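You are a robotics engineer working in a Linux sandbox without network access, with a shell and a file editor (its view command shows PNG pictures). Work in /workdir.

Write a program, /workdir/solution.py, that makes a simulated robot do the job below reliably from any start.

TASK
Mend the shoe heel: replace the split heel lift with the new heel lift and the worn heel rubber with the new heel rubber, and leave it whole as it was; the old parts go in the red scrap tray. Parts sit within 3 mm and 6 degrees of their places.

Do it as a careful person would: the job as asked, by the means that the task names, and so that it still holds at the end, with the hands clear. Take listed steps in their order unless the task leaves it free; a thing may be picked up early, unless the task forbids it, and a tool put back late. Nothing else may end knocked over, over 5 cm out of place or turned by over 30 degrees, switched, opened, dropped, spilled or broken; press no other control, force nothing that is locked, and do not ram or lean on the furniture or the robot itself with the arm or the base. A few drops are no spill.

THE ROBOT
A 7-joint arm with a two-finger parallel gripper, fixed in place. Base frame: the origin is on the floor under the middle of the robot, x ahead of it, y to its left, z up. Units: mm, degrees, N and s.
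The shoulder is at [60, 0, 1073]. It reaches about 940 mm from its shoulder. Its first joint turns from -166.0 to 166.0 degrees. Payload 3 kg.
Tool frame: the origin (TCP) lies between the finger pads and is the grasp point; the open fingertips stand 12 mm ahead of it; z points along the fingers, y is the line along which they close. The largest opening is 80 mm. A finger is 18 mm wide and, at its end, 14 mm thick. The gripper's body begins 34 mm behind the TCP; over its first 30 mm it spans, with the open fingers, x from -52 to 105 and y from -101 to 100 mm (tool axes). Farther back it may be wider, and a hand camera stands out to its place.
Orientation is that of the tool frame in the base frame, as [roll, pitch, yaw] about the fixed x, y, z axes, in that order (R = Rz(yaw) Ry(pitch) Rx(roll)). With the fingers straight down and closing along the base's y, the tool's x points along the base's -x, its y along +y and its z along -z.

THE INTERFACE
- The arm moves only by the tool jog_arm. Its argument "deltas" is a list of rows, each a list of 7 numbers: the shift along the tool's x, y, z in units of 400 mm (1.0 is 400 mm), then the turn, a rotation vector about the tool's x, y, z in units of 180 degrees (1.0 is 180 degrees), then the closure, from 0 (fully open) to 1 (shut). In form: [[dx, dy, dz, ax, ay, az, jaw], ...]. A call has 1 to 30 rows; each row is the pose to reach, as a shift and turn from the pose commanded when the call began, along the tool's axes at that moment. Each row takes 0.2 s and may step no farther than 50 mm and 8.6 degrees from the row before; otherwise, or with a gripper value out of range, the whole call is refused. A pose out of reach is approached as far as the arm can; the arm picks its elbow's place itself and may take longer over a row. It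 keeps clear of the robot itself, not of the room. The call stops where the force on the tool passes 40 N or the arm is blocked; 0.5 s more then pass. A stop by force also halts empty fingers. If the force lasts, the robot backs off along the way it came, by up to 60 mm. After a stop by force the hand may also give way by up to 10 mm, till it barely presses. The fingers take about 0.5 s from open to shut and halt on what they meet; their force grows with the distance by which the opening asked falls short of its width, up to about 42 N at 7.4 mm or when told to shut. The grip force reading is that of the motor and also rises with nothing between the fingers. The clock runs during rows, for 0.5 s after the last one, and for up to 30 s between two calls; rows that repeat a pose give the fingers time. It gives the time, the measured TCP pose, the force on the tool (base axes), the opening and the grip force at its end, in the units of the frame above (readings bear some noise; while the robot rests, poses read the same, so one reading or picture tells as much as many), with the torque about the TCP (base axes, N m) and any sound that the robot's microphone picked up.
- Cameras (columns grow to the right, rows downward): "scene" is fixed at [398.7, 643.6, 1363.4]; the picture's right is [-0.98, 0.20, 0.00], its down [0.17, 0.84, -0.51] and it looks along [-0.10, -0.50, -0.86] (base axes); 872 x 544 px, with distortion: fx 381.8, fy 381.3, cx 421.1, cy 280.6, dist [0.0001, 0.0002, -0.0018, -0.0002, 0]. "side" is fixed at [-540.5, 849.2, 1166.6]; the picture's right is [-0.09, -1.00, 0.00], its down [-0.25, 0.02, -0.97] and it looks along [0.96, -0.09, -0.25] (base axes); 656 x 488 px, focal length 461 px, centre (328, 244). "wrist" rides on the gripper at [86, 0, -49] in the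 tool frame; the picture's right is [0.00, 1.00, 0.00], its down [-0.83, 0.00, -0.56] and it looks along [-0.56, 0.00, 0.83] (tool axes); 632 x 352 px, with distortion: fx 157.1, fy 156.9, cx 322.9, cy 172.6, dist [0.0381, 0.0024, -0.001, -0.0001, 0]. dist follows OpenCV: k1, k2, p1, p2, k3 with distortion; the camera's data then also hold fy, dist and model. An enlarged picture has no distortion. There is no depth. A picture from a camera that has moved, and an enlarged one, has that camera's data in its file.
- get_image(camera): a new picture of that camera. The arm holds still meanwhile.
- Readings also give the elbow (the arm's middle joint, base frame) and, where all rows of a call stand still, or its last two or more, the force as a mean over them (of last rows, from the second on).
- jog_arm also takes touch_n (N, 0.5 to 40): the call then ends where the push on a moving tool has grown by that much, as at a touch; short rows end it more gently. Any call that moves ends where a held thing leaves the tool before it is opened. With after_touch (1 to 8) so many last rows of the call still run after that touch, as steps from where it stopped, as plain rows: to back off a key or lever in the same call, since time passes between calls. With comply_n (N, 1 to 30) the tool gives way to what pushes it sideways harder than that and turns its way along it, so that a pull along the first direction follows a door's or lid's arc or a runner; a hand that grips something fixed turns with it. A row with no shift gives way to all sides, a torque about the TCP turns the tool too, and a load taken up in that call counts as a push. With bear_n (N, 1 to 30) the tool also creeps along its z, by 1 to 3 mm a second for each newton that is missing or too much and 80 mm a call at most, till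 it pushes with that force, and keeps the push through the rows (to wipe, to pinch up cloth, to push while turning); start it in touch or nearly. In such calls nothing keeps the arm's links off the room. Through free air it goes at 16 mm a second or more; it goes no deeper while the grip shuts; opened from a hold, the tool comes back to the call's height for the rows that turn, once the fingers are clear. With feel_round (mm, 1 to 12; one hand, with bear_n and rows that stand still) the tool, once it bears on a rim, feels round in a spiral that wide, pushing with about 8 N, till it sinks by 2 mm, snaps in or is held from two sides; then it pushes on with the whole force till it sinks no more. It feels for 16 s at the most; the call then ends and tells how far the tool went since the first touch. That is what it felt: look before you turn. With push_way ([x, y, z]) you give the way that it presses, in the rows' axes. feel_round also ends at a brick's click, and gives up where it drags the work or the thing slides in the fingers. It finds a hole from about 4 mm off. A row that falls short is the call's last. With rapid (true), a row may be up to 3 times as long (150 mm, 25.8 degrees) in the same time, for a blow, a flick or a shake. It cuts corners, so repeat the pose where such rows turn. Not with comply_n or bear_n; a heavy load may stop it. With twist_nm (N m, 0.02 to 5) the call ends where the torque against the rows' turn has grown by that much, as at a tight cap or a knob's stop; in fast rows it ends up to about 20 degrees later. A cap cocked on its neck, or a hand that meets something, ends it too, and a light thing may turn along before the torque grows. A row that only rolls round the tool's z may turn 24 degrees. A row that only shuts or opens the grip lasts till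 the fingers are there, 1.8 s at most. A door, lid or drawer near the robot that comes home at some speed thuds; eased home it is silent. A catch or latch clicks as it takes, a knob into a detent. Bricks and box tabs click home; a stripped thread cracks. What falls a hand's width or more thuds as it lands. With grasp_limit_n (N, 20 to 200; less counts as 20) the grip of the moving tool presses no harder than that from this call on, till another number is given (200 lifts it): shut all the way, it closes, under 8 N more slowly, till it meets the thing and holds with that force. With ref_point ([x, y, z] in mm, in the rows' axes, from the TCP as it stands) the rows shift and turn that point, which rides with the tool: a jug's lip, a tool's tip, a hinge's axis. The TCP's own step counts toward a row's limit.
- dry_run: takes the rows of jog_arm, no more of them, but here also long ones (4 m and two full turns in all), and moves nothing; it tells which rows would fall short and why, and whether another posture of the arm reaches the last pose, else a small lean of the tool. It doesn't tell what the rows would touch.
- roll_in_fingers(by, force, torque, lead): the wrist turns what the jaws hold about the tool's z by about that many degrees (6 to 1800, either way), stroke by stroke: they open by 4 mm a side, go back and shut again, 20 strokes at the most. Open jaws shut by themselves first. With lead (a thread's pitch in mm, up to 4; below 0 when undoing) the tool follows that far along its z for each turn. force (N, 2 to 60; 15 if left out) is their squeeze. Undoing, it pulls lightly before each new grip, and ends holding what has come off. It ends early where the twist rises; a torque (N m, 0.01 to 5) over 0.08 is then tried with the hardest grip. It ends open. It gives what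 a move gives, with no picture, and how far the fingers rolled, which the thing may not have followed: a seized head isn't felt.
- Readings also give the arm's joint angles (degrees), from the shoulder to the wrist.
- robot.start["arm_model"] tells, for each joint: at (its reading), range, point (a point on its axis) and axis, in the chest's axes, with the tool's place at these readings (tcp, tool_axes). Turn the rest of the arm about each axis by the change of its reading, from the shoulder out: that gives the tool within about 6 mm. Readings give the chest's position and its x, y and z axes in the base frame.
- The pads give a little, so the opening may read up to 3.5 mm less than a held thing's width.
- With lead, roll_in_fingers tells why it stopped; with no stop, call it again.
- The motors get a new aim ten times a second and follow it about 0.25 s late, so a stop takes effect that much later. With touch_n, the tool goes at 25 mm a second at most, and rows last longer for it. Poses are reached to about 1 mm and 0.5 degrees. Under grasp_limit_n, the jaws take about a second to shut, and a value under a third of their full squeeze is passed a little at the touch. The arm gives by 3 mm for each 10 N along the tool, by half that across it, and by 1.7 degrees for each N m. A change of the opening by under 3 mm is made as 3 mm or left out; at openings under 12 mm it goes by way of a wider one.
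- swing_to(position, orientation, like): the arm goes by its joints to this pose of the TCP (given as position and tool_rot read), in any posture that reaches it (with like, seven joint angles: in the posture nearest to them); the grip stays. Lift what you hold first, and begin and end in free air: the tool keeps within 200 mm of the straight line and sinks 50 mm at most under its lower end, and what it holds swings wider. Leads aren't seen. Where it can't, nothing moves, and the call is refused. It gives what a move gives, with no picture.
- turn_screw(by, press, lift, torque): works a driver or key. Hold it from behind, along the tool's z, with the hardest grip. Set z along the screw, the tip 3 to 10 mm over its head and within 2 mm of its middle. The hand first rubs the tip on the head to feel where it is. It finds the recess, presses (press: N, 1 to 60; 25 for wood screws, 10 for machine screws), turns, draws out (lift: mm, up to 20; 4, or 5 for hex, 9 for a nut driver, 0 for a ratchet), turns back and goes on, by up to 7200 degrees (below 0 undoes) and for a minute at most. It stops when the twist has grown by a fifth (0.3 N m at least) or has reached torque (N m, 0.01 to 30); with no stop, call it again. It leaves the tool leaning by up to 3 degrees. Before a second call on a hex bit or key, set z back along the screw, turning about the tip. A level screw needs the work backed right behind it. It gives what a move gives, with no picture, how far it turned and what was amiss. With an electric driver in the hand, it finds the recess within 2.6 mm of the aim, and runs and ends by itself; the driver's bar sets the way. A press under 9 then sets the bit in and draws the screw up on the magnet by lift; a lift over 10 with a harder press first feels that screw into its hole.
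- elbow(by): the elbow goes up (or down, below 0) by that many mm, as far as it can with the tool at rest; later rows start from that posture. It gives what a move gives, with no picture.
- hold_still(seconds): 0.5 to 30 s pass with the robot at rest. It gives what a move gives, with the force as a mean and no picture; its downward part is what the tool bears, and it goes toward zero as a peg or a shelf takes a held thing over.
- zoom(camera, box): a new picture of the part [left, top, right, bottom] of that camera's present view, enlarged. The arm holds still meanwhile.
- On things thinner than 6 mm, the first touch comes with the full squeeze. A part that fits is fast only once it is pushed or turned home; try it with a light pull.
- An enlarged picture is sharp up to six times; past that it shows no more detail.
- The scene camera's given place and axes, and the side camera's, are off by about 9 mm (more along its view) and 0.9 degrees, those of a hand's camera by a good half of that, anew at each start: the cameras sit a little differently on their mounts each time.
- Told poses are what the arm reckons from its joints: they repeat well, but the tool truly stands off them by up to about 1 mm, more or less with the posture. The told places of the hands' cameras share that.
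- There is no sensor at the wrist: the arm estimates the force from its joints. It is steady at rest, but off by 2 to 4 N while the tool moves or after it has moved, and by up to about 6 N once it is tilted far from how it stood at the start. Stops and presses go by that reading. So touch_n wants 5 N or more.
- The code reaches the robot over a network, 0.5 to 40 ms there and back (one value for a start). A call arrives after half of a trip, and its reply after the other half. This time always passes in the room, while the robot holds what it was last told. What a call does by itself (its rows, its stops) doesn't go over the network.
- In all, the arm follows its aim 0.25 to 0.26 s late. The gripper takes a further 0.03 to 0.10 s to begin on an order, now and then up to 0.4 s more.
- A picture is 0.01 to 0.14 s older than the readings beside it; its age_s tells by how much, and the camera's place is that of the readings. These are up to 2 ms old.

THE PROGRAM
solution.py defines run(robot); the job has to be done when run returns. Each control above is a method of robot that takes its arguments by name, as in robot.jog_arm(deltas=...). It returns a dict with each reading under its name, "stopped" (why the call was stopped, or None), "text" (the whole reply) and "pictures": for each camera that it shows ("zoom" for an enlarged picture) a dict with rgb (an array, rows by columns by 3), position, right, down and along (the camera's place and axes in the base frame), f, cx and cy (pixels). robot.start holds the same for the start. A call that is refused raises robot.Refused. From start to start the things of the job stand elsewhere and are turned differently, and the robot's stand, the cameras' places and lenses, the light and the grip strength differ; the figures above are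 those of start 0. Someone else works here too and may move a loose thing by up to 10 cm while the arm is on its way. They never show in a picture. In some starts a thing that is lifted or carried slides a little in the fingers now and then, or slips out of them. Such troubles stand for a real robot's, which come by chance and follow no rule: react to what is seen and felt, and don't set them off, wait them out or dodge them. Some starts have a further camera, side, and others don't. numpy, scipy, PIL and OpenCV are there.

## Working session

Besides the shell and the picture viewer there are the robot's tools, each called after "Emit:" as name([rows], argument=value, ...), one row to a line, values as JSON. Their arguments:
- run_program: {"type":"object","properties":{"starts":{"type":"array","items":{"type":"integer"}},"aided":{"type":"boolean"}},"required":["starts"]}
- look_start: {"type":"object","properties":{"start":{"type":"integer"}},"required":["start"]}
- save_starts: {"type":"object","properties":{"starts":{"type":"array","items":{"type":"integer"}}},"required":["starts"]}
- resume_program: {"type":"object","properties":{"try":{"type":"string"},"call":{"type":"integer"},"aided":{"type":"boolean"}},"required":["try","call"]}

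Start 0 reads:
t: 0.0
position: [164.5, 358.7, 1075.8]
tool_rot: [-179.9, 0.0, -179.9]
ft_force: [0.0, 0.0, 0.0]
moment: [0.0, 0.0, 0.0]
width: 79.9
gripper_force: 0.0
joint angles: [73.2, -31.2, 0.5, 148.6, 0.3, 62.7, 73.4]
elbow: [32.0, -89.1, 1386.1]
chest position: [0.1, 0.1, 1072.9]
chest axes: [[1.0, 0.0, 0.0], [0.0, 1.0, 0.0], [0.0, 0.0, 1.0]]
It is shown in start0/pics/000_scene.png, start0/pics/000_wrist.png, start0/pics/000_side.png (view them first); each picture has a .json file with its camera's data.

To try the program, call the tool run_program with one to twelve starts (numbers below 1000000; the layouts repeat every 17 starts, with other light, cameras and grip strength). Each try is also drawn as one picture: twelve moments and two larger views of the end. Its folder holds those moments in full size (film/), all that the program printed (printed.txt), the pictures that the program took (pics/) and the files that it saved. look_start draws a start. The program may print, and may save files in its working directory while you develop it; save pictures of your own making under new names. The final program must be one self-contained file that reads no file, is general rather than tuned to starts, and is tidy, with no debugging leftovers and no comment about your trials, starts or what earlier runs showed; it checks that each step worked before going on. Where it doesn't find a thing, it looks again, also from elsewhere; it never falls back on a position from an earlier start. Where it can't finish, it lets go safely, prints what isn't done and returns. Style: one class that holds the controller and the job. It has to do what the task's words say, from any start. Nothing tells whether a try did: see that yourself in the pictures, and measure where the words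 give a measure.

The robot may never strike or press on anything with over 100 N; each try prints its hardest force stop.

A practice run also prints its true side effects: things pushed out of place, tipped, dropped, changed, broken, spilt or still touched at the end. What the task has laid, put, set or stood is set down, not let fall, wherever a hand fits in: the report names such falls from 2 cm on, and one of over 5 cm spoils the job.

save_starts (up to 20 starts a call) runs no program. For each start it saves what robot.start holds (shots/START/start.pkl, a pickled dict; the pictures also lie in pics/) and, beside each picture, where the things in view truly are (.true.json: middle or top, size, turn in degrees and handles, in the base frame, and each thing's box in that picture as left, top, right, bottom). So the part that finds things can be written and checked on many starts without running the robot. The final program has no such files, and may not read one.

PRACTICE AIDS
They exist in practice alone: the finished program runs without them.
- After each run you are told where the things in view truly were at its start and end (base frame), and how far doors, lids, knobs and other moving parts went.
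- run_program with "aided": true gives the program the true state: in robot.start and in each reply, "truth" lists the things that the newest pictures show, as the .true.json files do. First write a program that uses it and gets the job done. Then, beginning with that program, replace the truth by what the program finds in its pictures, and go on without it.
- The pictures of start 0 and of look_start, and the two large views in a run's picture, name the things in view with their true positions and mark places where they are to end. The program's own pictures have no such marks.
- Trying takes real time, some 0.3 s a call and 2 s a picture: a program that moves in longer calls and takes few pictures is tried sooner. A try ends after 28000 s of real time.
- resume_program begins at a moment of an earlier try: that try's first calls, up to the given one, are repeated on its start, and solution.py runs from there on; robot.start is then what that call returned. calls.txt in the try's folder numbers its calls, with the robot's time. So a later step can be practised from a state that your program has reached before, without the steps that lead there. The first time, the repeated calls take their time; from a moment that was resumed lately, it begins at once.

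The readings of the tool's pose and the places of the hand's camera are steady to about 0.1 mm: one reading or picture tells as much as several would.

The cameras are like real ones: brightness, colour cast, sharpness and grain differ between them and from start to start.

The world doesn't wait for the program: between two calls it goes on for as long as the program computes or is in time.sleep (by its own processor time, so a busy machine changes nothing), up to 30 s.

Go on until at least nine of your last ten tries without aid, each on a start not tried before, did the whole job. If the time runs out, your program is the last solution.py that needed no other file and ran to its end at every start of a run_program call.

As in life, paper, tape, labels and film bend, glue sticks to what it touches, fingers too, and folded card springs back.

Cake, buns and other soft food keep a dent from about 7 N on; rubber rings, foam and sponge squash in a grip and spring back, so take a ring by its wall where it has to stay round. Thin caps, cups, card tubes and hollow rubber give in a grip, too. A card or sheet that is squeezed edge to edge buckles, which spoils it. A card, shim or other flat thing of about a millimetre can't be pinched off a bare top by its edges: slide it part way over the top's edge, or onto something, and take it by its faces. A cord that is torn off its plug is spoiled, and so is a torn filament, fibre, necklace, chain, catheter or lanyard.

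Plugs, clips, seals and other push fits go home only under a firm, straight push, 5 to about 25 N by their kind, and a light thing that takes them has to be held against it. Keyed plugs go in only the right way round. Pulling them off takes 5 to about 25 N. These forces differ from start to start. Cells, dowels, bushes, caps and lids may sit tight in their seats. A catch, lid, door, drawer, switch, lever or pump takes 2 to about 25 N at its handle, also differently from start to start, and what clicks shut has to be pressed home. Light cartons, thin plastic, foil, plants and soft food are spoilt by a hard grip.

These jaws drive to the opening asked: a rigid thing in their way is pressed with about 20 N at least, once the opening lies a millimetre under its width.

```bash
cd /workdir; ls -laR . | head -50; cat start0/pics/*.json; nproc; free -g; python3 -c "import cv2, scipy, numpy; print(cv2.__version__, scipy.__version__, numpy.__version__)"
```

```text
.:
total 16
drwxr-xr-x  4 agent agent 4096 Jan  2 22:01 .
drwxr-xr-x 22 root  root  4096 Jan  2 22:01 ..
drwxr-xr-x  2 agent agent 4096 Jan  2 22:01 pics
drwxr-xr-x  3 agent agent 4096 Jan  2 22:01 start0

./pics:
total 8
drwxr-xr-x 2 agent agent 4096 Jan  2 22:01 .
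drwxr-xr-x 4 agent agent 4096 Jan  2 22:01 ..

./start0:
total 12
drwxr-xr-x 3 agent agent 4096 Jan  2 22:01 .
drwxr-xr-x 4 agent agent 4096 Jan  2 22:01 ..
drwxr-xr-x 2 agent agent 4096 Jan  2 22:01 pics

./start0/pics:
total 1316
drwxr-xr-x 2 agent agent   4096 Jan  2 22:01 .
drwxr-xr-x 3 agent agent   4096 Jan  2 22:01 ..
-rw-r--r-- 1 agent agent    274 Jan  1  1970 000_scene.json
-rw-r--r-- 1 agent agent 575971 Jan  1  1970 000_scene.png
-rw-r--r-- 1 agent agent    195 Jan  1  1970 000_side.json
-rw-r--r-- 1 agent agent 439674 Jan  1  1970 000_side.png
-rw-r--r-- 1 agent agent    272 Jan  1  1970 000_wrist.json
-rw-r--r-- 1 agent agent 305066 Jan  1  1970 000_wrist.png
{"position": [398.7, 643.6, 1363.4], "right": [-0.9792, 0.2031, 0.0], "down": [0.1744, 0.8407, -0.5127], "along": [-0.1041, -0.502, -0.8586], "f": 381.8, "cx": 421.1, "cy": 280.6, "fy": 381.3, "dist": [0.0001, 0.0002, -0.0018, -0.0002, 0], "model": "radial", "age_s": 0.042}{"position": [-540.5, 849.2, 1166.6], "right": [-0.0881, -0.9961, 0.0], "down": [-0.2491, 0.022, -0.9682], "along": [0.9645, -0.0853, -0.25], "f": 461.4, "cx": 328.0, "cy": 244.0, "age_s": 0.024}{"position": [77.7, 356.8, 1124.4], "right": [-0.0013, 1.0, -0.0014], "down": [0.8269, 0.0018, 0.5623], "along": [0.5623, -0.0005, -0.8269], "f": 157.1, "cx": 322.9, "cy": 172.6, "fy": 156.9, "dist": [0.0381, 0.0024, -0.001, -0.0001, 0], "model": "radial", "age_s": 0.048}2
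               total        used        free      shared  buff/cache   available
Mem:               3           0           3           0           0           3
Swap:              0           0           0
4.12.0 1.16.1 2.3.5
```

View /workdir/start0/pics/000_scene.png

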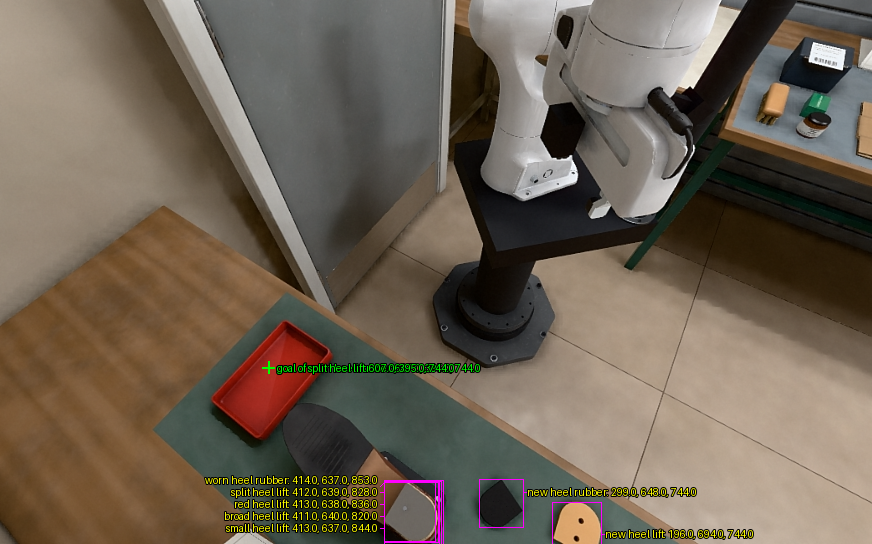

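View /workdir/start0/pics/000_wrist.png

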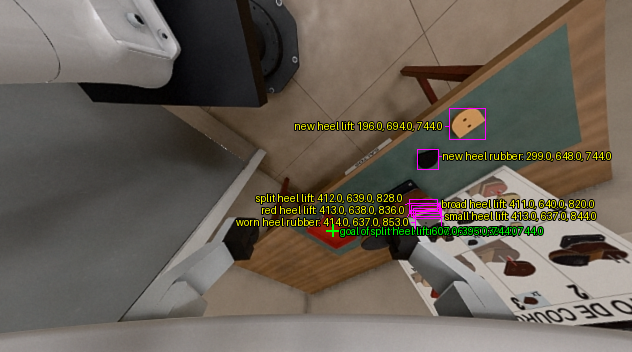

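View /workdir/start0/pics/000_side.png

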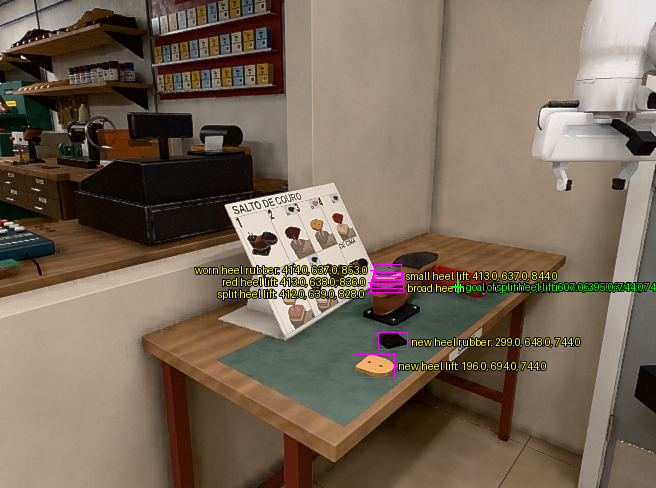

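Emit:
save_starts(starts=[0,1,2,3,4,5,6,7,8,9,10,11,12,13,14,15,16])

```text
shots/0: start.pkl, pics/000_scene.true.json, pics/000_wrist.true.json, pics/000_side.true.json
shots/1: start.pkl, pics/000_scene.true.json, pics/000_wrist.true.json, pics/000_side.true.json
shots/2: start.pkl, pics/000_scene.true.json, pics/000_wrist.true.json, pics/000_side.true.json
shots/3: start.pkl, pics/000_scene.true.json, pics/000_wrist.true.json, pics/000_side.true.json
shots/4: start.pkl, pics/000_scene.true.json, pics/000_wrist.true.json, pics/000_side.true.json
shots/5: start.pkl, pics/000_scene.true.json, pics/000_wrist.true.json, pics/000_side.true.json
shots/6: start.pkl, pics/000_scene.true.json, pics/000_wrist.true.json, pics/000_side.true.json
shots/7: start.pkl, pics/000_scene.true.json, pics/000_wrist.true.json, pics/000_side.true.json
shots/8: start.pkl, pics/000_scene.true.json, pics/000_wrist.true.json, pics/000_side.true.json
shots/9: start.pkl, pics/000_scene.true.json, pics/000_wrist.true.json, pics/000_side.true.json
shots/10: start.pkl, pics/000_scene.true.json, pics/000_wrist.true.json, pics/000_side.true.json
shots/11: start.pkl, pics/000_scene.true.json, pics/000_wrist.true.json, pics/000_side.true.json
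shots/12: start.pkl, pics/000_scene.true.json, pics/000_wrist.true.json, pics/000_side.true.json
shots/13: start.pkl, pics/000_scene.true.json, pics/000_wrist.true.json, pics/000_side.true.json
shots/14: start.pkl, pics/000_scene.true.json, pics/000_wrist.true.json, pics/000_side.true.json
shots/15: start.pkl, pics/000_scene.true.json, pics/000_wrist.true.json, pics/000_side.true.json
shots/16: start.pkl, pics/000_scene.true.json, pics/000_wrist.true.json, pics/000_side.true.json
```

```bash
cd /workdir; ls shots/0 shots/0/pics; cat shots/0/pics/000_scene.true.json; echo; cat shots/0/pics/000_side.true.json; echo; python3 -c "
import pickle
d=pickle.load(open('shots/0/start.pkl','rb'))
for k,v in d.items():
    if k=='pictures':
        for c,p in v.items(): print(c,{a:(b if a!='rgb' else b.shape) for a,b in p.items()})
    else: print(k,':',v)
"
```

```text
shots/0:
pics
start.pkl

shots/0/pics:
000_scene.json
000_scene.png
000_scene.true.json
000_side.json
000_side.png
000_side.true.json
000_wrist.json
000_wrist.png
000_wrist.true.json
{"time_s": 0.0, "things": [{"name": "broad heel lift", "centre": [411.0, 640.0, 820.0], "size": [62.0, 59.0, 8.0], "yaw": -45.0, "tilt": 0, "foot_top_z": [816.0, 824.0], "box": [384, 480, 443, 547]}, {"name": "new heel lift", "centre": [196.0, 694.0, 744.0], "size": [60.0, 56.0, 8.0], "yaw": 51.0, "tilt": 0, "foot_top_z": [740.0, 748.0], "box": [552, 502, 601, 561]}, {"name": "red heel lift", "centre": [413.0, 638.0, 836.0], "size": [57.0, 53.0, 8.0], "yaw": -45.0, "tilt": 0, "foot_top_z": [832.0, 840.0], "box": [384, 481, 439, 544]}, {"name": "small heel lift", "centre": [413.0, 637.0, 844.0], "size": [55.0, 50.0, 8.0], "yaw": -45.0, "tilt": 0, "foot_top_z": [840.0, 848.0], "box": [384, 482, 438, 542]}, {"name": "new heel rubber", "centre":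 [299.0, 648.0, 744.0], "size": [52.0, 47.0, 9.0], "yaw": -159.0, "tilt": 0, "foot_top_z": [740.0, 749.0], "box": [479, 479, 523, 527]}, {"name": "split heel lift", "centre": [412.0, 639.0, 828.0], "size": [60.0, 56.0, 8.0], "yaw": -45.0, "tilt": 0, "foot_top_z": [824.0, 832.0], "box": [384, 481, 441, 546]}, {"name": "worn heel rubber", "centre": [414.0, 637.0, 853.0], "size": [52.0, 47.0, 9.0], "yaw": -45.0, "tilt": 0, "foot_top_z": [848.0, 858.0], "box": [384, 482, 435, 541]}, {"name": "red scrap tray", "top": [607.0, 395.0, 744.0], "size": [96.0, 156.0], "yaw": -45.0}]}
{"time_s": 0.0, "things": [{"name": "broad heel lift", "centre": [411.0, 640.0, 820.0], "size": [62.0, 59.0, 8.0], "yaw": -45.0, "tilt": 0, "foot_top_z": [816.0, 824.0], "box": [370, 283, 403, 292]}, {"name": "new heel lift", "centre": [196.0, 694.0, 744.0], "size": [60.0, 56.0, 8.0], "yaw": 51.0, "tilt": 0, "foot_top_z": [740.0, 748.0], "box": [355, 354, 394, 377]}, {"name": "red heel lift", "centre": [413.0, 638.0, 836.0], "size": [57.0, 53.0, 8.0], "yaw": -45.0, "tilt": 0, "foot_top_z": [832.0, 840.0], "box": [372, 276, 402, 284]}, {"name": "small heel lift", "centre": [413.0, 637.0, 844.0], "size": [55.0, 50.0, 8.0], "yaw": -45.0, "tilt": 0, "foot_top_z": [840.0, 848.0], "box": [373, 272, 402, 280]}, {"name": "new heel rubber", "centre": [299.0, 648.0, 744.0], "size": [52.0, 47.0, 9.0], "yaw": -159.0, "tilt": 0, "foot_top_z": [740.0, 749.0], "box": [378, 332, 407, 349]}, {"name": "split heel lift", "centre": [412.0, 639.0, 828.0], "size": [60.0, 56.0, 8.0], "yaw": -45.0, "tilt": 0, "foot_top_z": [824.0, 832.0], "box": [371, 279, 403, 288]}, {"name": "worn heel rubber", "centre": [414.0, 637.0, 853.0], "size": [52.0, 47.0, 9.0], "yaw": -45.0, "tilt": 0, "foot_top_z": [848.0, 858.0], "box": [374, 264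, 401, 276]}, {"name": "red scrap tray", "top": [607.0, 395.0, 744.0], "size": [96.0, 156.0], "yaw": -45.0}]}
stopped : None
text : t: 0.0
position: [164.5, 358.7, 1075.8]
tool_rot: [-179.9, 0.0, -179.9]
ft_force: [0.0, 0.0, 0.0]
moment: [0.0, 0.0, 0.0]
width: 79.9
gripper_force: 0.0
joint angles: [73.2, -31.2, 0.5, 148.6, 0.3, 62.7, 73.4]
elbow: [32.0, -89.1, 1386.1]
chest position: [0.1, 0.1, 1072.9]
chest axes: [[1.0, 0.0, 0.0], [0.0, 1.0, 0.0], [0.0, 0.0, 1.0]]
t : 0.0
position : [164.5, 358.7, 1075.8]
tool_rot : [-179.9, 0.0, -179.9]
ft_force : [0.0, 0.0, 0.0]
moment : [0.0, 0.0, 0.0]
width : 79.9
gripper_force : 0.0
joint angles : [73.2, -31.2, 0.5, 148.6, 0.3, 62.7, 73.4]
elbow : [32.0, -89.1, 1386.1]
chest position : [0.1, 0.1, 1072.9]
chest axes : [[1.0, 0.0, 0.0], [0.0, 1.0, 0.0], [0.0, 0.0, 1.0]]
scene {'position': array([ 398.7,  643.6, 1363.4]), 'right': array([-0.9792,  0.2031,  0.    ]), 'down': array([ 0.1744,  0.8407, -0.5127]), 'along': array([-0.1041, -0.502 , -0.8586]), 'f': 381.8, 'cx': 421.1, 'cy': 280.6, 'fy': 381.3, 'dist': array([ 0.0001,  0.0002, -0.0018, -0.0002,  0.    ]), 'model': 'radial', 'age_s': 0.042, 'rgb': (544, 872, 3)}
wrist {'position': array([  77.7,  356.8, 1124.4]), 'right': array([-0.0013,  1.    , -0.0014]), 'down': array([0.8269, 0.0018, 0.5623]), 'along': array([ 5.623e-01, -5.000e-04, -8.269e-01]), 'f': 157.1, 'cx': 322.9, 'cy': 172.6, 'fy': 156.9, 'dist': array([ 0.0381,  0.0024, -0.001 , -0.0001,  0.    ]), 'model': 'radial', 'age_s': 0.048, 'rgb': (352, 632, 3)}
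side {'position': array([-540.5,  849.2, 1166.6]), 'right': array([-0.0881, -0.9961,  0.    ]), 'down': array([-0.2491,  0.022 , -0.9682]), 'along': array([ 0.9645, -0.0853, -0.25  ]), 'f': 461.4, 'cx': 328.0, 'cy': 244.0, 'age_s': 0.024, 'rgb': (488, 656, 3)}
arm_model : {'at': [73.19, -31.21, 0.5, 148.55, 0.3, 62.74, 73.42], 'range': [[-164.0, 164.0], [-99.0, 99.0], [-164.0, 164.0], [6.0, 174.0], [-164.0, 164.0], [-33.0, 179.0], [-209.0, 119.0]], 'point': [[60.0, 0.0, 0.0], [60.0, 0.0, 0.0], [12.6, -156.7, 270.3], [32.4, -89.0, 313.0], [139.7, 274.5, 209.9], [139.7, 274.5, 209.9], [164.7, 358.7, 102.8]], 'axis': [[0.0, 0.0, 1.0], [-0.9573, 0.2892, 0.0], [-0.1498, -0.496, 0.8553], [-0.9594, 0.2821, -0.0045], [0.2525, 0.8516, -0.4594], [-0.9587, 0.2844, 0.0001], [-0.0005, -0.0013, -1.0]], 'slides': [False, False, False, False, False, False, False], 'tcp': [164.6, 358.6, 2.8], 'tool_axes': [[-1.0, -0.0011, 0.0005], [-0.0011, 1.0, -0.0013], [-0.0005, -0.0013, -1.0]]}
```

```bash
cd /workdir; python3 -c "
import json,glob,pickle
for s in range(17):
    d=pickle.load(open(f'shots/{s}/start.pkl','rb'))
    print('==',s,d['position'],d['tool_rot'],list(d['pictures']), d['pictures']['scene']['position'],d['pictures']['scene']['along'], d.get('chest position'))
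    seen={}
    for f in glob.glob(f'shots/{s}/pics/*.true.json'):
        t=json.load(open(f))
        t=t if isinstance(t,list) else t.get('things',t)
        for o in t:
            seen[o['name']]=o
    for n,o in seen.items(): print('   ',{k:v for k,v in o.items() if k!='box'})
"
```

```text
== 0 [164.5, 358.7, 1075.8] [-179.9, 0.0, -179.9] ['scene', 'wrist', 'side'] [ 398.7  643.6 1363.4] [-0.1041 -0.502  -0.8586] [0.1, 0.1, 1072.9]
    {'name': 'broad heel lift', 'centre': [411.0, 640.0, 820.0], 'size': [62.0, 59.0, 8.0], 'yaw': -45.0, 'tilt': 0, 'foot_top_z': [816.0, 824.0]}
    {'name': 'new heel lift', 'centre': [196.0, 694.0, 744.0], 'size': [60.0, 56.0, 8.0], 'yaw': 51.0, 'tilt': 0, 'foot_top_z': [740.0, 748.0]}
    {'name': 'red heel lift', 'centre': [413.0, 638.0, 836.0], 'size': [57.0, 53.0, 8.0], 'yaw': -45.0, 'tilt': 0, 'foot_top_z': [832.0, 840.0]}
    {'name': 'small heel lift', 'centre': [413.0, 637.0, 844.0], 'size': [55.0, 50.0, 8.0], 'yaw': -45.0, 'tilt': 0, 'foot_top_z': [840.0, 848.0]}
    {'name': 'new heel rubber', 'centre': [299.0, 648.0, 744.0], 'size': [52.0, 47.0, 9.0], 'yaw': -159.0, 'tilt': 0, 'foot_top_z': [740.0, 749.0]}
    {'name': 'split heel lift', 'centre': [412.0, 639.0, 828.0], 'size': [60.0, 56.0, 8.0], 'yaw': -45.0, 'tilt': 0, 'foot_top_z': [824.0, 832.0]}
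    {'name': 'worn heel rubber', 'centre': [414.0, 637.0, 853.0], 'size': [52.0, 47.0, 9.0], 'yaw': -45.0, 'tilt': 0, 'foot_top_z': [848.0, 858.0]}
    {'name': 'red scrap tray', 'top': [607.0, 395.0, 744.0], 'size': [96.0, 156.0], 'yaw': -45.0}
== 1 [200.8, 382.6, 1057.1] [-180.0, 0.0, 180.0] ['scene', 'wrist', 'side'] [ 404.3  646.5 1522.8] [ 0.3357 -0.273  -0.9015] [-0.0, 0.0, 1072.9]
    {'name': 'broad heel lift', 'centre': [411.0, 569.0, 820.0], 'size': [62.0, 59.0, 8.0], 'yaw': -45.0, 'tilt': 0, 'foot_top_z': [816.0, 824.0]}
    {'name': 'new heel lift', 'centre': [328.0, 661.0, 744.0], 'size': [60.0, 56.0, 8.0], 'yaw': -66.0, 'tilt': 0, 'foot_top_z': [740.0, 748.0]}
    {'name': 'red heel lift', 'centre': [413.0, 567.0, 836.0], 'size': [57.0, 53.0, 8.0], 'yaw': -45.0, 'tilt': 0, 'foot_top_z': [832.0, 840.0]}
    {'name': 'small heel lift', 'centre': [413.0, 567.0, 844.0], 'size': [55.0, 50.0, 8.0], 'yaw': -45.0, 'tilt': 0, 'foot_top_z': [840.0, 848.0]}
    {'name': 'new heel rubber', 'centre': [319.0, 538.0, 744.0], 'size': [52.0, 47.0, 9.0], 'yaw': 171.0, 'tilt': 0, 'foot_top_z': [740.0, 749.0]}
    {'name': 'split heel lift', 'centre': [412.0, 568.0, 828.0], 'size': [60.0, 56.0, 8.0], 'yaw': -45.0, 'tilt': 0, 'foot_top_z': [824.0, 832.0]}
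    {'name': 'worn heel rubber', 'centre': [414.0, 566.0, 853.0], 'size': [52.0, 47.0, 9.0], 'yaw': -45.0, 'tilt': 0, 'foot_top_z': [848.0, 858.0]}
    {'name': 'red scrap tray', 'top': [607.0, 324.0, 744.0], 'size': [96.0, 156.0], 'yaw': -45.0}
== 2 [347.8, 438.9, 1093.3] [-180.0, 0.0, 180.0] ['scene', 'wrist', 'side'] [ 399.4  647.8 1521.8] [-0.0469 -0.1762 -0.9832] [-0.0, 0.0, 1073.0]
    {'name': 'broad heel lift', 'centre': [411.0, 498.0, 820.0], 'size': [62.0, 59.0, 8.0], 'yaw': -45.0, 'tilt': 0, 'foot_top_z': [816.0, 824.0]}
    {'name': 'new heel lift', 'centre': [273.0, 462.0, 744.0], 'size': [60.0, 56.0, 8.0], 'yaw': 104.0, 'tilt': 0, 'foot_top_z': [740.0, 748.0]}
    {'name': 'red heel lift', 'centre': [413.0, 497.0, 836.0], 'size': [57.0, 53.0, 8.0], 'yaw': -45.0, 'tilt': 0, 'foot_top_z': [832.0, 840.0]}
    {'name': 'small heel lift', 'centre': [413.0, 496.0, 844.0], 'size': [55.0, 50.0, 8.0], 'yaw': -45.0, 'tilt': 0, 'foot_top_z': [840.0, 848.0]}
    {'name': 'new heel rubber', 'centre': [330.0, 533.0, 744.0], 'size': [52.0, 47.0, 9.0], 'yaw': -74.0, 'tilt': 0, 'foot_top_z': [740.0, 749.0]}
    {'name': 'split heel lift', 'centre': [412.0, 498.0, 828.0], 'size': [60.0, 56.0, 8.0], 'yaw': -45.0, 'tilt': 0, 'foot_top_z': [824.0, 832.0]}
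    {'name': 'worn heel rubber', 'centre': [414.0, 495.0, 853.0], 'size': [52.0, 47.0, 9.0], 'yaw': -45.0, 'tilt': 0, 'foot_top_z': [848.0, 858.0]}
    {'name': 'red scrap tray', 'top': [607.0, 253.0, 744.0], 'size': [96.0, 156.0], 'yaw': -45.0}
    {'name': 'heel leaflet', 'centre': [615.0, 571.0, 873.0], 'size': [420.0, 193.0, 265.0], 'yaw': -42.0, 'tilt': 0, 'foot_top_z': [740.0, 1005.0]}
== 3 [499.8, 208.1, 1126.7] [180.0, 0.0, -180.0] ['scene', 'wrist', 'side'] [ 226.3  502.2 1523.5] [ 0.495   0.1736 -0.8514] [0.2, 0.0, 1073.0]
    {'name': 'broad heel lift', 'centre': [340.0, 499.0, 820.0], 'size': [62.0, 59.0, 8.0], 'yaw': -45.0, 'tilt': 0, 'foot_top_z': [816.0, 824.0]}
    {'name': 'new heel lift', 'centre': [337.0, 378.0, 744.0], 'size': [60.0, 56.0, 8.0], 'yaw': -87.0, 'tilt': 0, 'foot_top_z': [740.0, 748.0]}
    {'name': 'red heel lift', 'centre': [342.0, 497.0, 836.0], 'size': [57.0, 53.0, 8.0], 'yaw': -45.0, 'tilt': 0, 'foot_top_z': [832.0, 840.0]}
    {'name': 'small heel lift', 'centre': [343.0, 496.0, 844.0], 'size': [55.0, 50.0, 8.0], 'yaw': -45.0, 'tilt': 0, 'foot_top_z': [840.0, 848.0]}
    {'name': 'new heel rubber', 'centre': [235.0, 555.0, 744.0], 'size': [52.0, 47.0, 9.0], 'yaw': 85.0, 'tilt': 0, 'foot_top_z': [740.0, 749.0]}
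    {'name': 'split heel lift', 'centre': [341.0, 498.0, 828.0], 'size': [60.0, 56.0, 8.0], 'yaw': -45.0, 'tilt': 0, 'foot_top_z': [824.0, 832.0]}
    {'name': 'worn heel rubber', 'centre': [344.0, 495.0, 853.0], 'size': [52.0, 47.0, 9.0], 'yaw': -45.0, 'tilt': 0, 'foot_top_z': [848.0, 858.0]}
    {'name': 'red scrap tray', 'centre': [536.0, 253.0, 754.0], 'size': [110.0, 170.0, 28.0], 'yaw': -45.0, 'tilt': 0, 'foot_top_z': [740.0, 768.0]}
== 4 [-46.4, 432.4, 1116.6] [180.0, -0.1, 179.9] ['scene', 'wrist', 'side'] [ 215.7  644.4 1363.8] [-0.3409 -0.4379 -0.8319] [-0.0, -0.1, 1073.1]
    {'name': 'broad heel lift', 'centre': [376.0, 534.0, 820.0], 'size': [62.0, 59.0, 8.0], 'yaw': -45.0, 'tilt': 0, 'foot_top_z': [816.0, 824.0]}
    {'name': 'new heel lift', 'centre': [225.0, 547.0, 744.0], 'size': [60.0, 56.0, 8.0], 'yaw': -49.0, 'tilt': 0, 'foot_top_z': [740.0, 748.0]}
    {'name': 'red heel lift', 'centre': [377.0, 532.0, 836.0], 'size': [57.0, 53.0, 8.0], 'yaw': -45.0, 'tilt': 0, 'foot_top_z': [832.0, 840.0]}
    {'name': 'small heel lift', 'centre': [378.0, 531.0, 844.0], 'size': [55.0, 50.0, 8.0], 'yaw': -45.0, 'tilt': 0, 'foot_top_z': [840.0, 848.0]}
    {'name': 'new heel rubber', 'centre': [315.0, 610.0, 744.0], 'size': [52.0, 47.0, 9.0], 'yaw': -109.0, 'tilt': 0, 'foot_top_z': [740.0, 749.0]}
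    {'name': 'split heel lift', 'centre': [376.0, 533.0, 828.0], 'size': [60.0, 56.0, 8.0], 'yaw': -45.0, 'tilt': 0, 'foot_top_z': [824.0, 832.0]}
    {'name': 'worn heel rubber', 'centre': [379.0, 530.0, 853.0], 'size': [52.0, 47.0, 9.0], 'yaw': -45.0, 'tilt': 0, 'foot_top_z': [848.0, 858.0]}
    {'name': 'red scrap tray', 'top': [571.0, 288.0, 744.0], 'size': [96.0, 156.0], 'yaw': -45.0}
== 5 [-50.9, 454.6, 1125.1] [180.0, -0.1, 179.9] ['scene', 'wrist', 'side'] [ 218.5  646.7 1522.1] [-0.1208 -0.2604 -0.9579] [-0.2, -0.1, 1073.1]
    {'name': 'broad heel lift', 'centre': [305.0, 605.0, 820.0], 'size': [62.0, 59.0, 8.0], 'yaw': -45.0, 'tilt': 0, 'foot_top_z': [816.0, 824.0]}
    {'name': 'new heel lift', 'centre': [268.0, 744.0, 744.0], 'size': [60.0, 56.0, 8.0], 'yaw': 108.0, 'tilt': 0, 'foot_top_z': [740.0, 748.0]}
    {'name': 'red heel lift', 'centre': [307.0, 603.0, 836.0], 'size': [57.0, 53.0, 8.0], 'yaw': -45.0, 'tilt': 0, 'foot_top_z': [832.0, 840.0]}
    {'name': 'small heel lift', 'centre': [307.0, 602.0, 844.0], 'size': [55.0, 50.0, 8.0], 'yaw': -45.0, 'tilt': 0, 'foot_top_z': [840.0, 848.0]}
    {'name': 'new heel rubber', 'centre': [350.0, 662.0, 744.0], 'size': [52.0, 47.0, 9.0], 'yaw': 80.0, 'tilt': 0, 'foot_top_z': [740.0, 749.0]}
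    {'name': 'split heel lift', 'centre': [306.0, 604.0, 828.0], 'size': [60.0, 56.0, 8.0], 'yaw': -45.0, 'tilt': 0, 'foot_top_z': [824.0, 832.0]}
    {'name': 'worn heel rubber', 'centre': [308.0, 601.0, 853.0], 'size': [52.0, 47.0, 9.0], 'yaw': -45.0, 'tilt': 0, 'foot_top_z': [848.0, 858.0]}
    {'name': 'red scrap tray', 'top': [501.0, 359.0, 744.0], 'size': [96.0, 156.0], 'yaw': -45.0}
== 6 [399.6, 274.9, 1037.2] [-180.0, -0.1, 179.9] ['scene', 'wrist', 'side'] [ 402.5  499.5 1361.8] [ 0.1965 -0.038  -0.9798] [0.0, -0.1, 1073.0]
    {'name': 'broad heel lift', 'centre': [340.0, 499.0, 820.0], 'size': [62.0, 59.0, 8.0], 'yaw': -45.0, 'tilt': 0, 'foot_top_z': [816.0, 824.0]}
    {'name': 'new heel lift', 'centre': [236.0, 460.0, 744.0], 'size': [60.0, 56.0, 8.0], 'yaw': 175.0, 'tilt': 0, 'foot_top_z': [740.0, 748.0]}
    {'name': 'red heel lift', 'centre': [342.0, 497.0, 836.0], 'size': [57.0, 53.0, 8.0], 'yaw': -45.0, 'tilt': 0, 'foot_top_z': [832.0, 840.0]}
    {'name': 'small heel lift', 'centre': [343.0, 496.0, 844.0], 'size': [55.0, 50.0, 8.0], 'yaw': -45.0, 'tilt': 0, 'foot_top_z': [840.0, 848.0]}
    {'name': 'new heel rubber', 'centre': [202.0, 676.0, 744.0], 'size': [52.0, 47.0, 9.0], 'yaw': -164.0, 'tilt': 0, 'foot_top_z': [740.0, 749.0]}
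    {'name': 'split heel lift', 'centre': [341.0, 498.0, 828.0], 'size': [60.0, 56.0, 8.0], 'yaw': -45.0, 'tilt': 0, 'foot_top_z': [824.0, 832.0]}
    {'name': 'worn heel rubber', 'centre': [344.0, 495.0, 853.0], 'size': [52.0, 47.0, 9.0], 'yaw': -45.0, 'tilt': 0, 'foot_top_z': [848.0, 858.0]}
    {'name': 'red scrap tray', 'centre': [536.0, 253.0, 754.0], 'size': [110.0, 170.0, 28.0], 'yaw': -45.0, 'tilt': 0, 'foot_top_z': [740.0, 768.0]}
    {'name': 'heel leaflet', 'centre': [543.0, 590.0, 873.0], 'size': [420.0, 193.0, 265.0], 'yaw': -50.0, 'tilt': 0, 'foot_top_z': [740.0, 1005.0]}
== 7 [309.4, 373.2, 1123.2] [179.9, -0.1, -180.0] ['scene', 'wrist', 'side'] [ 394.5  648.7 1522.9] [-0.4254 -0.1028 -0.8991] [-0.2, 0.0, 1073.1]
    {'name': 'broad heel lift', 'centre': [411.0, 640.0, 820.0], 'size': [62.0, 59.0, 8.0], 'yaw': -45.0, 'tilt': 0, 'foot_top_z': [816.0, 824.0]}
    {'name': 'new heel lift', 'centre': [144.0, 761.0, 744.0], 'size': [60.0, 56.0, 8.0], 'yaw': -119.0, 'tilt': 0, 'foot_top_z': [740.0, 748.0]}
    {'name': 'red heel lift', 'centre': [413.0, 638.0, 836.0], 'size': [57.0, 53.0, 8.0], 'yaw': -45.0, 'tilt': 0, 'foot_top_z': [832.0, 840.0]}
    {'name': 'small heel lift', 'centre': [413.0, 637.0, 844.0], 'size': [55.0, 50.0, 8.0], 'yaw': -45.0, 'tilt': 0, 'foot_top_z': [840.0, 848.0]}
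    {'name': 'new heel rubber', 'centre': [275.0, 678.0, 744.0], 'size': [52.0, 47.0, 9.0], 'yaw': -94.0, 'tilt': 0, 'foot_top_z': [740.0, 749.0]}
    {'name': 'split heel lift', 'centre': [412.0, 639.0, 828.0], 'size': [60.0, 56.0, 8.0], 'yaw': -45.0, 'tilt': 0, 'foot_top_z': [824.0, 832.0]}
    {'name': 'worn heel rubber', 'centre': [414.0, 637.0, 853.0], 'size': [52.0, 47.0, 9.0], 'yaw': -45.0, 'tilt': 0, 'foot_top_z': [848.0, 858.0]}
    {'name': 'red scrap tray', 'top': [607.0, 395.0, 744.0], 'size': [96.0, 156.0], 'yaw': -45.0}
== 8 [306.8, 422.7, 1081.3] [-179.9, -0.1, 179.9] ['scene', 'wrist', 'side'] [ 219.1  651.1 1521.7] [-0.0674  0.0871 -0.9939] [0.0, 0.0, 1073.1]
    {'name': 'broad heel lift', 'centre': [446.0, 604.0, 820.0], 'size': [62.0, 59.0, 8.0], 'yaw': -45.0, 'tilt': 0, 'foot_top_z': [816.0, 824.0]}
    {'name': 'new heel lift', 'centre': [381.0, 693.0, 744.0], 'size': [60.0, 56.0, 8.0], 'yaw': -30.0, 'tilt': 0, 'foot_top_z': [740.0, 748.0]}
    {'name': 'red heel lift', 'centre': [448.0, 603.0, 836.0], 'size': [57.0, 53.0, 8.0], 'yaw': -45.0, 'tilt': 0, 'foot_top_z': [832.0, 840.0]}
    {'name': 'small heel lift', 'centre': [449.0, 602.0, 844.0], 'size': [55.0, 50.0, 8.0], 'yaw': -45.0, 'tilt': 0, 'foot_top_z': [840.0, 848.0]}
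    {'name': 'new heel rubber', 'centre': [271.0, 727.0, 744.0], 'size': [52.0, 47.0, 9.0], 'yaw': -89.0, 'tilt': 0, 'foot_top_z': [740.0, 749.0]}
    {'name': 'split heel lift', 'centre': [447.0, 604.0, 828.0], 'size': [60.0, 56.0, 8.0], 'yaw': -45.0, 'tilt': 0, 'foot_top_z': [824.0, 832.0]}
    {'name': 'worn heel rubber', 'centre': [450.0, 601.0, 853.0], 'size': [52.0, 47.0, 9.0], 'yaw': -45.0, 'tilt': 0, 'foot_top_z': [848.0, 858.0]}
    {'name': 'red scrap tray', 'top': [642.0, 359.0, 744.0], 'size': [96.0, 156.0], 'yaw': -45.0}
== 9 [403.2, 280.7, 1050.4] [180.0, -0.1, 180.0] ['scene', 'wrist', 'side'] [ 225.4  498.7 1362.9] [ 0.4226 -0.1043 -0.9003] [-0.0, 0.1, 1072.9]
    {'name': 'broad heel lift', 'centre': [376.0, 463.0, 820.0], 'size': [62.0, 59.0, 8.0], 'yaw': -45.0, 'tilt': 0, 'foot_top_z': [816.0, 824.0]}
    {'name': 'new heel lift', 'centre': [357.0, 546.0, 744.0], 'size': [60.0, 56.0, 8.0], 'yaw': -12.0, 'tilt': 0, 'foot_top_z': [740.0, 748.0]}
    {'name': 'red heel lift', 'centre': [377.0, 461.0, 836.0], 'size': [57.0, 53.0, 8.0], 'yaw': -45.0, 'tilt': 0, 'foot_top_z': [832.0, 840.0]}
    {'name': 'small heel lift', 'centre': [378.0, 461.0, 844.0], 'size': [55.0, 50.0, 8.0], 'yaw': -45.0, 'tilt': 0, 'foot_top_z': [840.0, 848.0]}
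    {'name': 'new heel rubber', 'centre': [167.0, 489.0, 744.0], 'size': [52.0, 47.0, 9.0], 'yaw': 51.0, 'tilt': 0, 'foot_top_z': [740.0, 749.0]}
    {'name': 'split heel lift', 'centre': [376.0, 462.0, 828.0], 'size': [60.0, 56.0, 8.0], 'yaw': -45.0, 'tilt': 0, 'foot_top_z': [824.0, 832.0]}
    {'name': 'worn heel rubber', 'centre': [379.0, 460.0, 853.0], 'size': [52.0, 47.0, 9.0], 'yaw': -45.0, 'tilt': 0, 'foot_top_z': [848.0, 858.0]}
    {'name': 'red scrap tray', 'centre': [571.0, 218.0, 754.0], 'size': [110.0, 170.0, 28.0], 'yaw': -45.0, 'tilt': 0, 'foot_top_z': [740.0, 768.0]}
    {'name': 'heel leaflet', 'centre': [560.0, 602.0, 873.0], 'size': [420.0, 193.0, 265.0], 'yaw': -45.0, 'tilt': 0, 'foot_top_z': [740.0, 1005.0]}
== 10 [405.4, 161.6, 1055.9] [180.0, 0.0, 180.0] ['scene', 'wrist', 'side'] [ 395.6  643.5 1364.3] [-0.3464 -0.5093 -0.7878] [-0.0, -0.1, 1073.0]
    {'name': 'broad heel lift', 'centre': [375.0, 463.0, 820.0], 'size': [62.0, 59.0, 8.0], 'yaw': -45.0, 'tilt': 0, 'foot_top_z': [816.0, 824.0]}
    {'name': 'new heel lift', 'centre': [196.0, 601.0, 744.0], 'size': [60.0, 56.0, 8.0], 'yaw': 167.0, 'tilt': 0, 'foot_top_z': [740.0, 748.0]}
    {'name': 'red heel lift', 'centre': [377.0, 461.0, 836.0], 'size': [57.0, 53.0, 8.0], 'yaw': -45.0, 'tilt': 0, 'foot_top_z': [832.0, 840.0]}
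    {'name': 'small heel lift', 'centre': [378.0, 461.0, 844.0], 'size': [55.0, 50.0, 8.0], 'yaw': -45.0, 'tilt': 0, 'foot_top_z': [840.0, 848.0]}
    {'name': 'new heel rubber', 'centre': [252.0, 519.0, 744.0], 'size': [52.0, 47.0, 9.0], 'yaw': 33.0, 'tilt': 0, 'foot_top_z': [740.0, 749.0]}
    {'name': 'split heel lift', 'centre': [376.0, 462.0, 828.0], 'size': [60.0, 56.0, 8.0], 'yaw': -45.0, 'tilt': 0, 'foot_top_z': [824.0, 832.0]}
    {'name': 'worn heel rubber', 'centre': [379.0, 460.0, 853.0], 'size': [52.0, 47.0, 9.0], 'yaw': -45.0, 'tilt': 0, 'foot_top_z': [848.0, 858.0]}
    {'name': 'red scrap tray', 'centre': [571.0, 218.0, 754.0], 'size': [110.0, 170.0, 28.0], 'yaw': -45.0, 'tilt': 0, 'foot_top_z': [740.0, 768.0]}
== 11 [349.1, 267.1, 1134.8] [-179.9, 0.0, 180.0] ['scene', 'wrist', 'side'] [ 402.9  646.4 1522.4] [ 0.2253 -0.2821 -0.9326] [0.1, 0.1, 1073.0]
    {'name': 'broad heel lift', 'centre': [376.0, 463.0, 820.0], 'size': [62.0, 59.0, 8.0], 'yaw': -45.0, 'tilt': 0, 'foot_top_z': [816.0, 824.0]}
    {'name': 'new heel lift', 'centre': [306.0, 582.0, 744.0], 'size': [60.0, 56.0, 8.0], 'yaw': -66.0, 'tilt': 0, 'foot_top_z': [740.0, 748.0]}
    {'name': 'red heel lift', 'centre': [377.0, 461.0, 836.0], 'size': [57.0, 53.0, 8.0], 'yaw': -45.0, 'tilt': 0, 'foot_top_z': [832.0, 840.0]}
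    {'name': 'small heel lift', 'centre': [378.0, 461.0, 844.0], 'size': [55.0, 50.0, 8.0], 'yaw': -45.0, 'tilt': 0, 'foot_top_z': [840.0, 848.0]}
    {'name': 'new heel rubber', 'centre': [176.0, 516.0, 744.0], 'size': [52.0, 47.0, 9.0], 'yaw': 126.0, 'tilt': 0, 'foot_top_z': [740.0, 749.0]}
    {'name': 'split heel lift', 'centre': [376.0, 462.0, 828.0], 'size': [60.0, 56.0, 8.0], 'yaw': -45.0, 'tilt': 0, 'foot_top_z': [824.0, 832.0]}
    {'name': 'worn heel rubber', 'centre': [379.0, 460.0, 853.0], 'size': [52.0, 47.0, 9.0], 'yaw': -45.0, 'tilt': 0, 'foot_top_z': [848.0, 858.0]}
    {'name': 'red scrap tray', 'top': [571.0, 218.0, 744.0], 'size': [96.0, 156.0], 'yaw': -45.0}
== 12 [-70.8, 439.8, 1109.7] [-180.0, 0.0, -180.0] ['scene', 'wrist', 'side'] [ 396.4  644.1 1523.7] [-0.2871 -0.4608 -0.8398] [0.0, 0.2, 1073.1]
    {'name': 'broad heel lift', 'centre': [270.0, 569.0, 820.0], 'size': [62.0, 59.0, 8.0], 'yaw': -45.0, 'tilt': 0, 'foot_top_z': [816.0, 824.0]}
    {'name': 'new heel lift', 'centre': [131.0, 659.0, 744.0], 'size': [60.0, 56.0, 8.0], 'yaw': -88.0, 'tilt': 0, 'foot_top_z': [740.0, 748.0]}
    {'name': 'red heel lift', 'centre': [271.0, 567.0, 836.0], 'size': [57.0, 53.0, 8.0], 'yaw': -45.0, 'tilt': 0, 'foot_top_z': [832.0, 840.0]}
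    {'name': 'small heel lift', 'centre': [272.0, 567.0, 844.0], 'size': [55.0, 50.0, 8.0], 'yaw': -45.0, 'tilt': 0, 'foot_top_z': [840.0, 848.0]}
    {'name': 'new heel rubber', 'centre': [142.0, 539.0, 744.0], 'size': [52.0, 47.0, 9.0], 'yaw': -102.0, 'tilt': 0, 'foot_top_z': [740.0, 749.0]}
    {'name': 'split heel lift', 'centre': [270.0, 568.0, 828.0], 'size': [60.0, 56.0, 8.0], 'yaw': -45.0, 'tilt': 0, 'foot_top_z': [824.0, 832.0]}
    {'name': 'worn heel rubber', 'centre': [273.0, 566.0, 853.0], 'size': [52.0, 47.0, 9.0], 'yaw': -45.0, 'tilt': 0, 'foot_top_z': [848.0, 858.0]}
    {'name': 'red scrap tray', 'top': [465.0, 324.0, 744.0], 'size': [96.0, 156.0], 'yaw': -45.0}
== 13 [357.8, 374.9, 1101.9] [180.0, 0.0, 180.0] ['scene', 'wrist', 'side'] [ 404.2  648.  1522.4] [ 0.3248 -0.1528 -0.9333] [0.1, 0.0, 1072.9]
    {'name': 'broad heel lift', 'centre': [446.0, 604.0, 820.0], 'size': [62.0, 59.0, 8.0], 'yaw': -45.0, 'tilt': 0, 'foot_top_z': [816.0, 824.0]}
    {'name': 'new heel lift', 'centre': [404.0, 706.0, 744.0], 'size': [60.0, 56.0, 8.0], 'yaw': 0.0, 'tilt': 0, 'foot_top_z': [740.0, 748.0]}
    {'name': 'red heel lift', 'centre': [448.0, 603.0, 836.0], 'size': [57.0, 53.0, 8.0], 'yaw': -45.0, 'tilt': 0, 'foot_top_z': [832.0, 840.0]}
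    {'name': 'small heel lift', 'centre': [449.0, 602.0, 844.0], 'size': [55.0, 50.0, 8.0], 'yaw': -45.0, 'tilt': 0, 'foot_top_z': [840.0, 848.0]}
    {'name': 'new heel rubber', 'centre': [330.0, 542.0, 744.0], 'size': [52.0, 47.0, 9.0], 'yaw': 88.0, 'tilt': 0, 'foot_top_z': [740.0, 749.0]}
    {'name': 'split heel lift', 'centre': [447.0, 604.0, 828.0], 'size': [60.0, 56.0, 8.0], 'yaw': -45.0, 'tilt': 0, 'foot_top_z': [824.0, 832.0]}
    {'name': 'worn heel rubber', 'centre': [450.0, 601.0, 853.0], 'size': [52.0, 47.0, 9.0], 'yaw': -45.0, 'tilt': 0, 'foot_top_z': [848.0, 858.0]}
    {'name': 'red scrap tray', 'top': [642.0, 359.0, 744.0], 'size': [96.0, 156.0], 'yaw': -45.0}
== 14 [423.0, 321.4, 1076.7] [-180.0, 0.0, 180.0] ['scene', 'wrist', 'side'] [ 404.1  646.8 1522.6] [ 0.318  -0.2448 -0.916 ] [-0.0, 0.1, 1072.9]
    {'name': 'broad heel lift', 'centre': [446.0, 534.0, 820.0], 'size': [62.0, 59.0, 8.0], 'yaw': -45.0, 'tilt': 0, 'foot_top_z': [816.0, 824.0]}
    {'name': 'new heel lift', 'centre': [256.0, 580.0, 744.0], 'size': [60.0, 56.0, 8.0], 'yaw': -113.0, 'tilt': 0, 'foot_top_z': [740.0, 748.0]}
    {'name': 'red heel lift', 'centre': [448.0, 532.0, 836.0], 'size': [57.0, 53.0, 8.0], 'yaw': -45.0, 'tilt': 0, 'foot_top_z': [832.0, 840.0]}
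    {'name': 'small heel lift', 'centre': [449.0, 531.0, 844.0], 'size': [55.0, 50.0, 8.0], 'yaw': -45.0, 'tilt': 0, 'foot_top_z': [840.0, 848.0]}
    {'name': 'new heel rubber', 'centre': [430.0, 603.0, 744.0], 'size': [52.0, 47.0, 9.0], 'yaw': 76.0, 'tilt': 0, 'foot_top_z': [740.0, 749.0]}
    {'name': 'split heel lift', 'centre': [447.0, 533.0, 828.0], 'size': [60.0, 56.0, 8.0], 'yaw': -45.0, 'tilt': 0, 'foot_top_z': [824.0, 832.0]}
    {'name': 'worn heel rubber', 'centre': [450.0, 530.0, 853.0], 'size': [52.0, 47.0, 9.0], 'yaw': -45.0, 'tilt': 0, 'foot_top_z': [848.0, 858.0]}
    {'name': 'red scrap tray', 'centre': [642.0, 288.0, 754.0], 'size': [110.0, 170.0, 28.0], 'yaw': -45.0, 'tilt': 0, 'foot_top_z': [740.0, 768.0]}
== 15 [142.6, 377.5, 1057.9] [-180.0, 0.0, -180.0] ['scene', 'wrist', 'side'] [ 397.7  642.6 1364.2] [-0.178  -0.5796 -0.7952] [-0.0, -0.1, 1073.2]
    {'name': 'broad heel lift', 'centre': [305.0, 463.0, 820.0], 'size': [62.0, 59.0, 8.0], 'yaw': -45.0, 'tilt': 0, 'foot_top_z': [816.0, 824.0]}
    {'name': 'new heel lift', 'centre': [112.0, 593.0, 744.0], 'size': [60.0, 56.0, 8.0], 'yaw': 77.0, 'tilt': 0, 'foot_top_z': [740.0, 748.0]}
    {'name': 'red heel lift', 'centre': [306.0, 461.0, 836.0], 'size': [57.0, 53.0, 8.0], 'yaw': -45.0, 'tilt': 0, 'foot_top_z': [832.0, 840.0]}
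    {'name': 'small heel lift', 'centre': [307.0, 461.0, 844.0], 'size': [55.0, 50.0, 8.0], 'yaw': -45.0, 'tilt': 0, 'foot_top_z': [840.0, 848.0]}
    {'name': 'new heel rubber', 'centre': [281.0, 542.0, 744.0], 'size': [52.0, 47.0, 9.0], 'yaw': -158.0, 'tilt': 0, 'foot_top_z': [740.0, 749.0]}
    {'name': 'split heel lift', 'centre': [306.0, 462.0, 828.0], 'size': [60.0, 56.0, 8.0], 'yaw': -45.0, 'tilt': 0, 'foot_top_z': [824.0, 832.0]}
    {'name': 'worn heel rubber', 'centre': [308.0, 460.0, 853.0], 'size': [52.0, 47.0, 9.0], 'yaw': -45.0, 'tilt': 0, 'foot_top_z': [848.0, 858.0]}
    {'name': 'red scrap tray', 'top': [501.0, 218.0, 744.0], 'size': [96.0, 156.0], 'yaw': -45.0}
== 16 [388.5, 290.6, 1089.4] [180.0, 0.0, 180.0] ['scene', 'wrist', 'side'] [  57.4  650.3 1524. ] [ 0.5822  0.0183 -0.8129] [-0.0, 0.1, 1072.8]
    {'name': 'broad heel lift', 'centre': [376.0, 604.0, 820.0], 'size': [62.0, 59.0, 8.0], 'yaw': -45.0, 'tilt': 0, 'foot_top_z': [816.0, 824.0]}
    {'name': 'new heel lift', 'centre': [186.0, 715.0, 744.0], 'size': [60.0, 56.0, 8.0], 'yaw': -35.0, 'tilt': 0, 'foot_top_z': [740.0, 748.0]}
    {'name': 'red heel lift', 'centre': [377.0, 603.0, 836.0], 'size': [57.0, 53.0, 8.0], 'yaw': -45.0, 'tilt': 0, 'foot_top_z': [832.0, 840.0]}
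    {'name': 'small heel lift', 'centre': [378.0, 602.0, 844.0], 'size': [55.0, 50.0, 8.0], 'yaw': -45.0, 'tilt': 0, 'foot_top_z': [840.0, 848.0]}
    {'name': 'new heel rubber', 'centre': [270.0, 543.0, 744.0], 'size': [52.0, 47.0, 9.0], 'yaw': -24.0, 'tilt': 0, 'foot_top_z': [740.0, 749.0]}
    {'name': 'split heel lift', 'centre': [376.0, 604.0, 828.0], 'size': [60.0, 56.0, 8.0], 'yaw': -45.0, 'tilt': 0, 'foot_top_z': [824.0, 832.0]}
    {'name': 'worn heel rubber', 'centre': [379.0, 601.0, 853.0], 'size': [52.0, 47.0, 9.0], 'yaw': -45.0, 'tilt': 0, 'foot_top_z': [848.0, 858.0]}
    {'name': 'red scrap tray', 'centre': [571.0, 359.0, 754.0], 'size': [110.0, 170.0, 28.0], 'yaw': -45.0, 'tilt': 0, 'foot_top_z': [740.0, 768.0]}
```

```bash
cd /workdir; mkdir -p v; python3 -c "
import cv2,numpy as np,pickle
ims=[]
for s in range(17):
    d=pickle.load(open(f'shots/{s}/start.pkl','rb'))
    im=d['pictures']['scene']['rgb'][:,:,::-1].copy()
    print(im.shape, d['pictures']['scene']['f'], d['pictures']['wrist']['rgb'].shape,d['pictures']['wrist']['f'])
    im=cv2.resize(im,(654,408))
    cv2.putText(im,str(s),(5,25),0,0.8,(0,255,255),2)
    ims.append(im)
ims.append(ims[0]*0)
cv2.imwrite('v/a.png',np.vstack([np.hstack(ims[i:i+3]) for i in (0,3,6)]))
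cv2.imwrite('v/b.png',np.vstack([np.hstack(ims[i:i+3]) for i in (9,12,15)]))
"
```

```text
(544, 872, 3) 381.8 (352, 632, 3) 157.1
(544, 872, 3) 399.9 (352, 632, 3) 157.1
(544, 872, 3) 457.3 (352, 632, 3) 157.1
(544, 872, 3) 379.3 (352, 632, 3) 157.1
(544, 872, 3) 323.8 (352, 632, 3) 157.1
(544, 872, 3) 467.8 (352, 632, 3) 157.1
(544, 872, 3) 379.6 (352, 632, 3) 157.1
(544, 872, 3) 304.5 (352, 632, 3) 157.1
(544, 872, 3) 304.5 (352, 632, 3) 157.1
(544, 872, 3) 396.5 (352, 632, 3) 157.1
(544, 872, 3) 430.7 (352, 632, 3) 157.1
(544, 872, 3) 382.6 (352, 632, 3) 157.1
(544, 872, 3) 339.5 (352, 632, 3) 157.1
(544, 872, 3) 413.6 (352, 632, 3) 157.1
(544, 872, 3) 351.0 (352, 632, 3) 157.1
(544, 872, 3) 351.7 (352, 632, 3) 157.1
(544, 872, 3) 346.0 (352, 632, 3) 157.1
```

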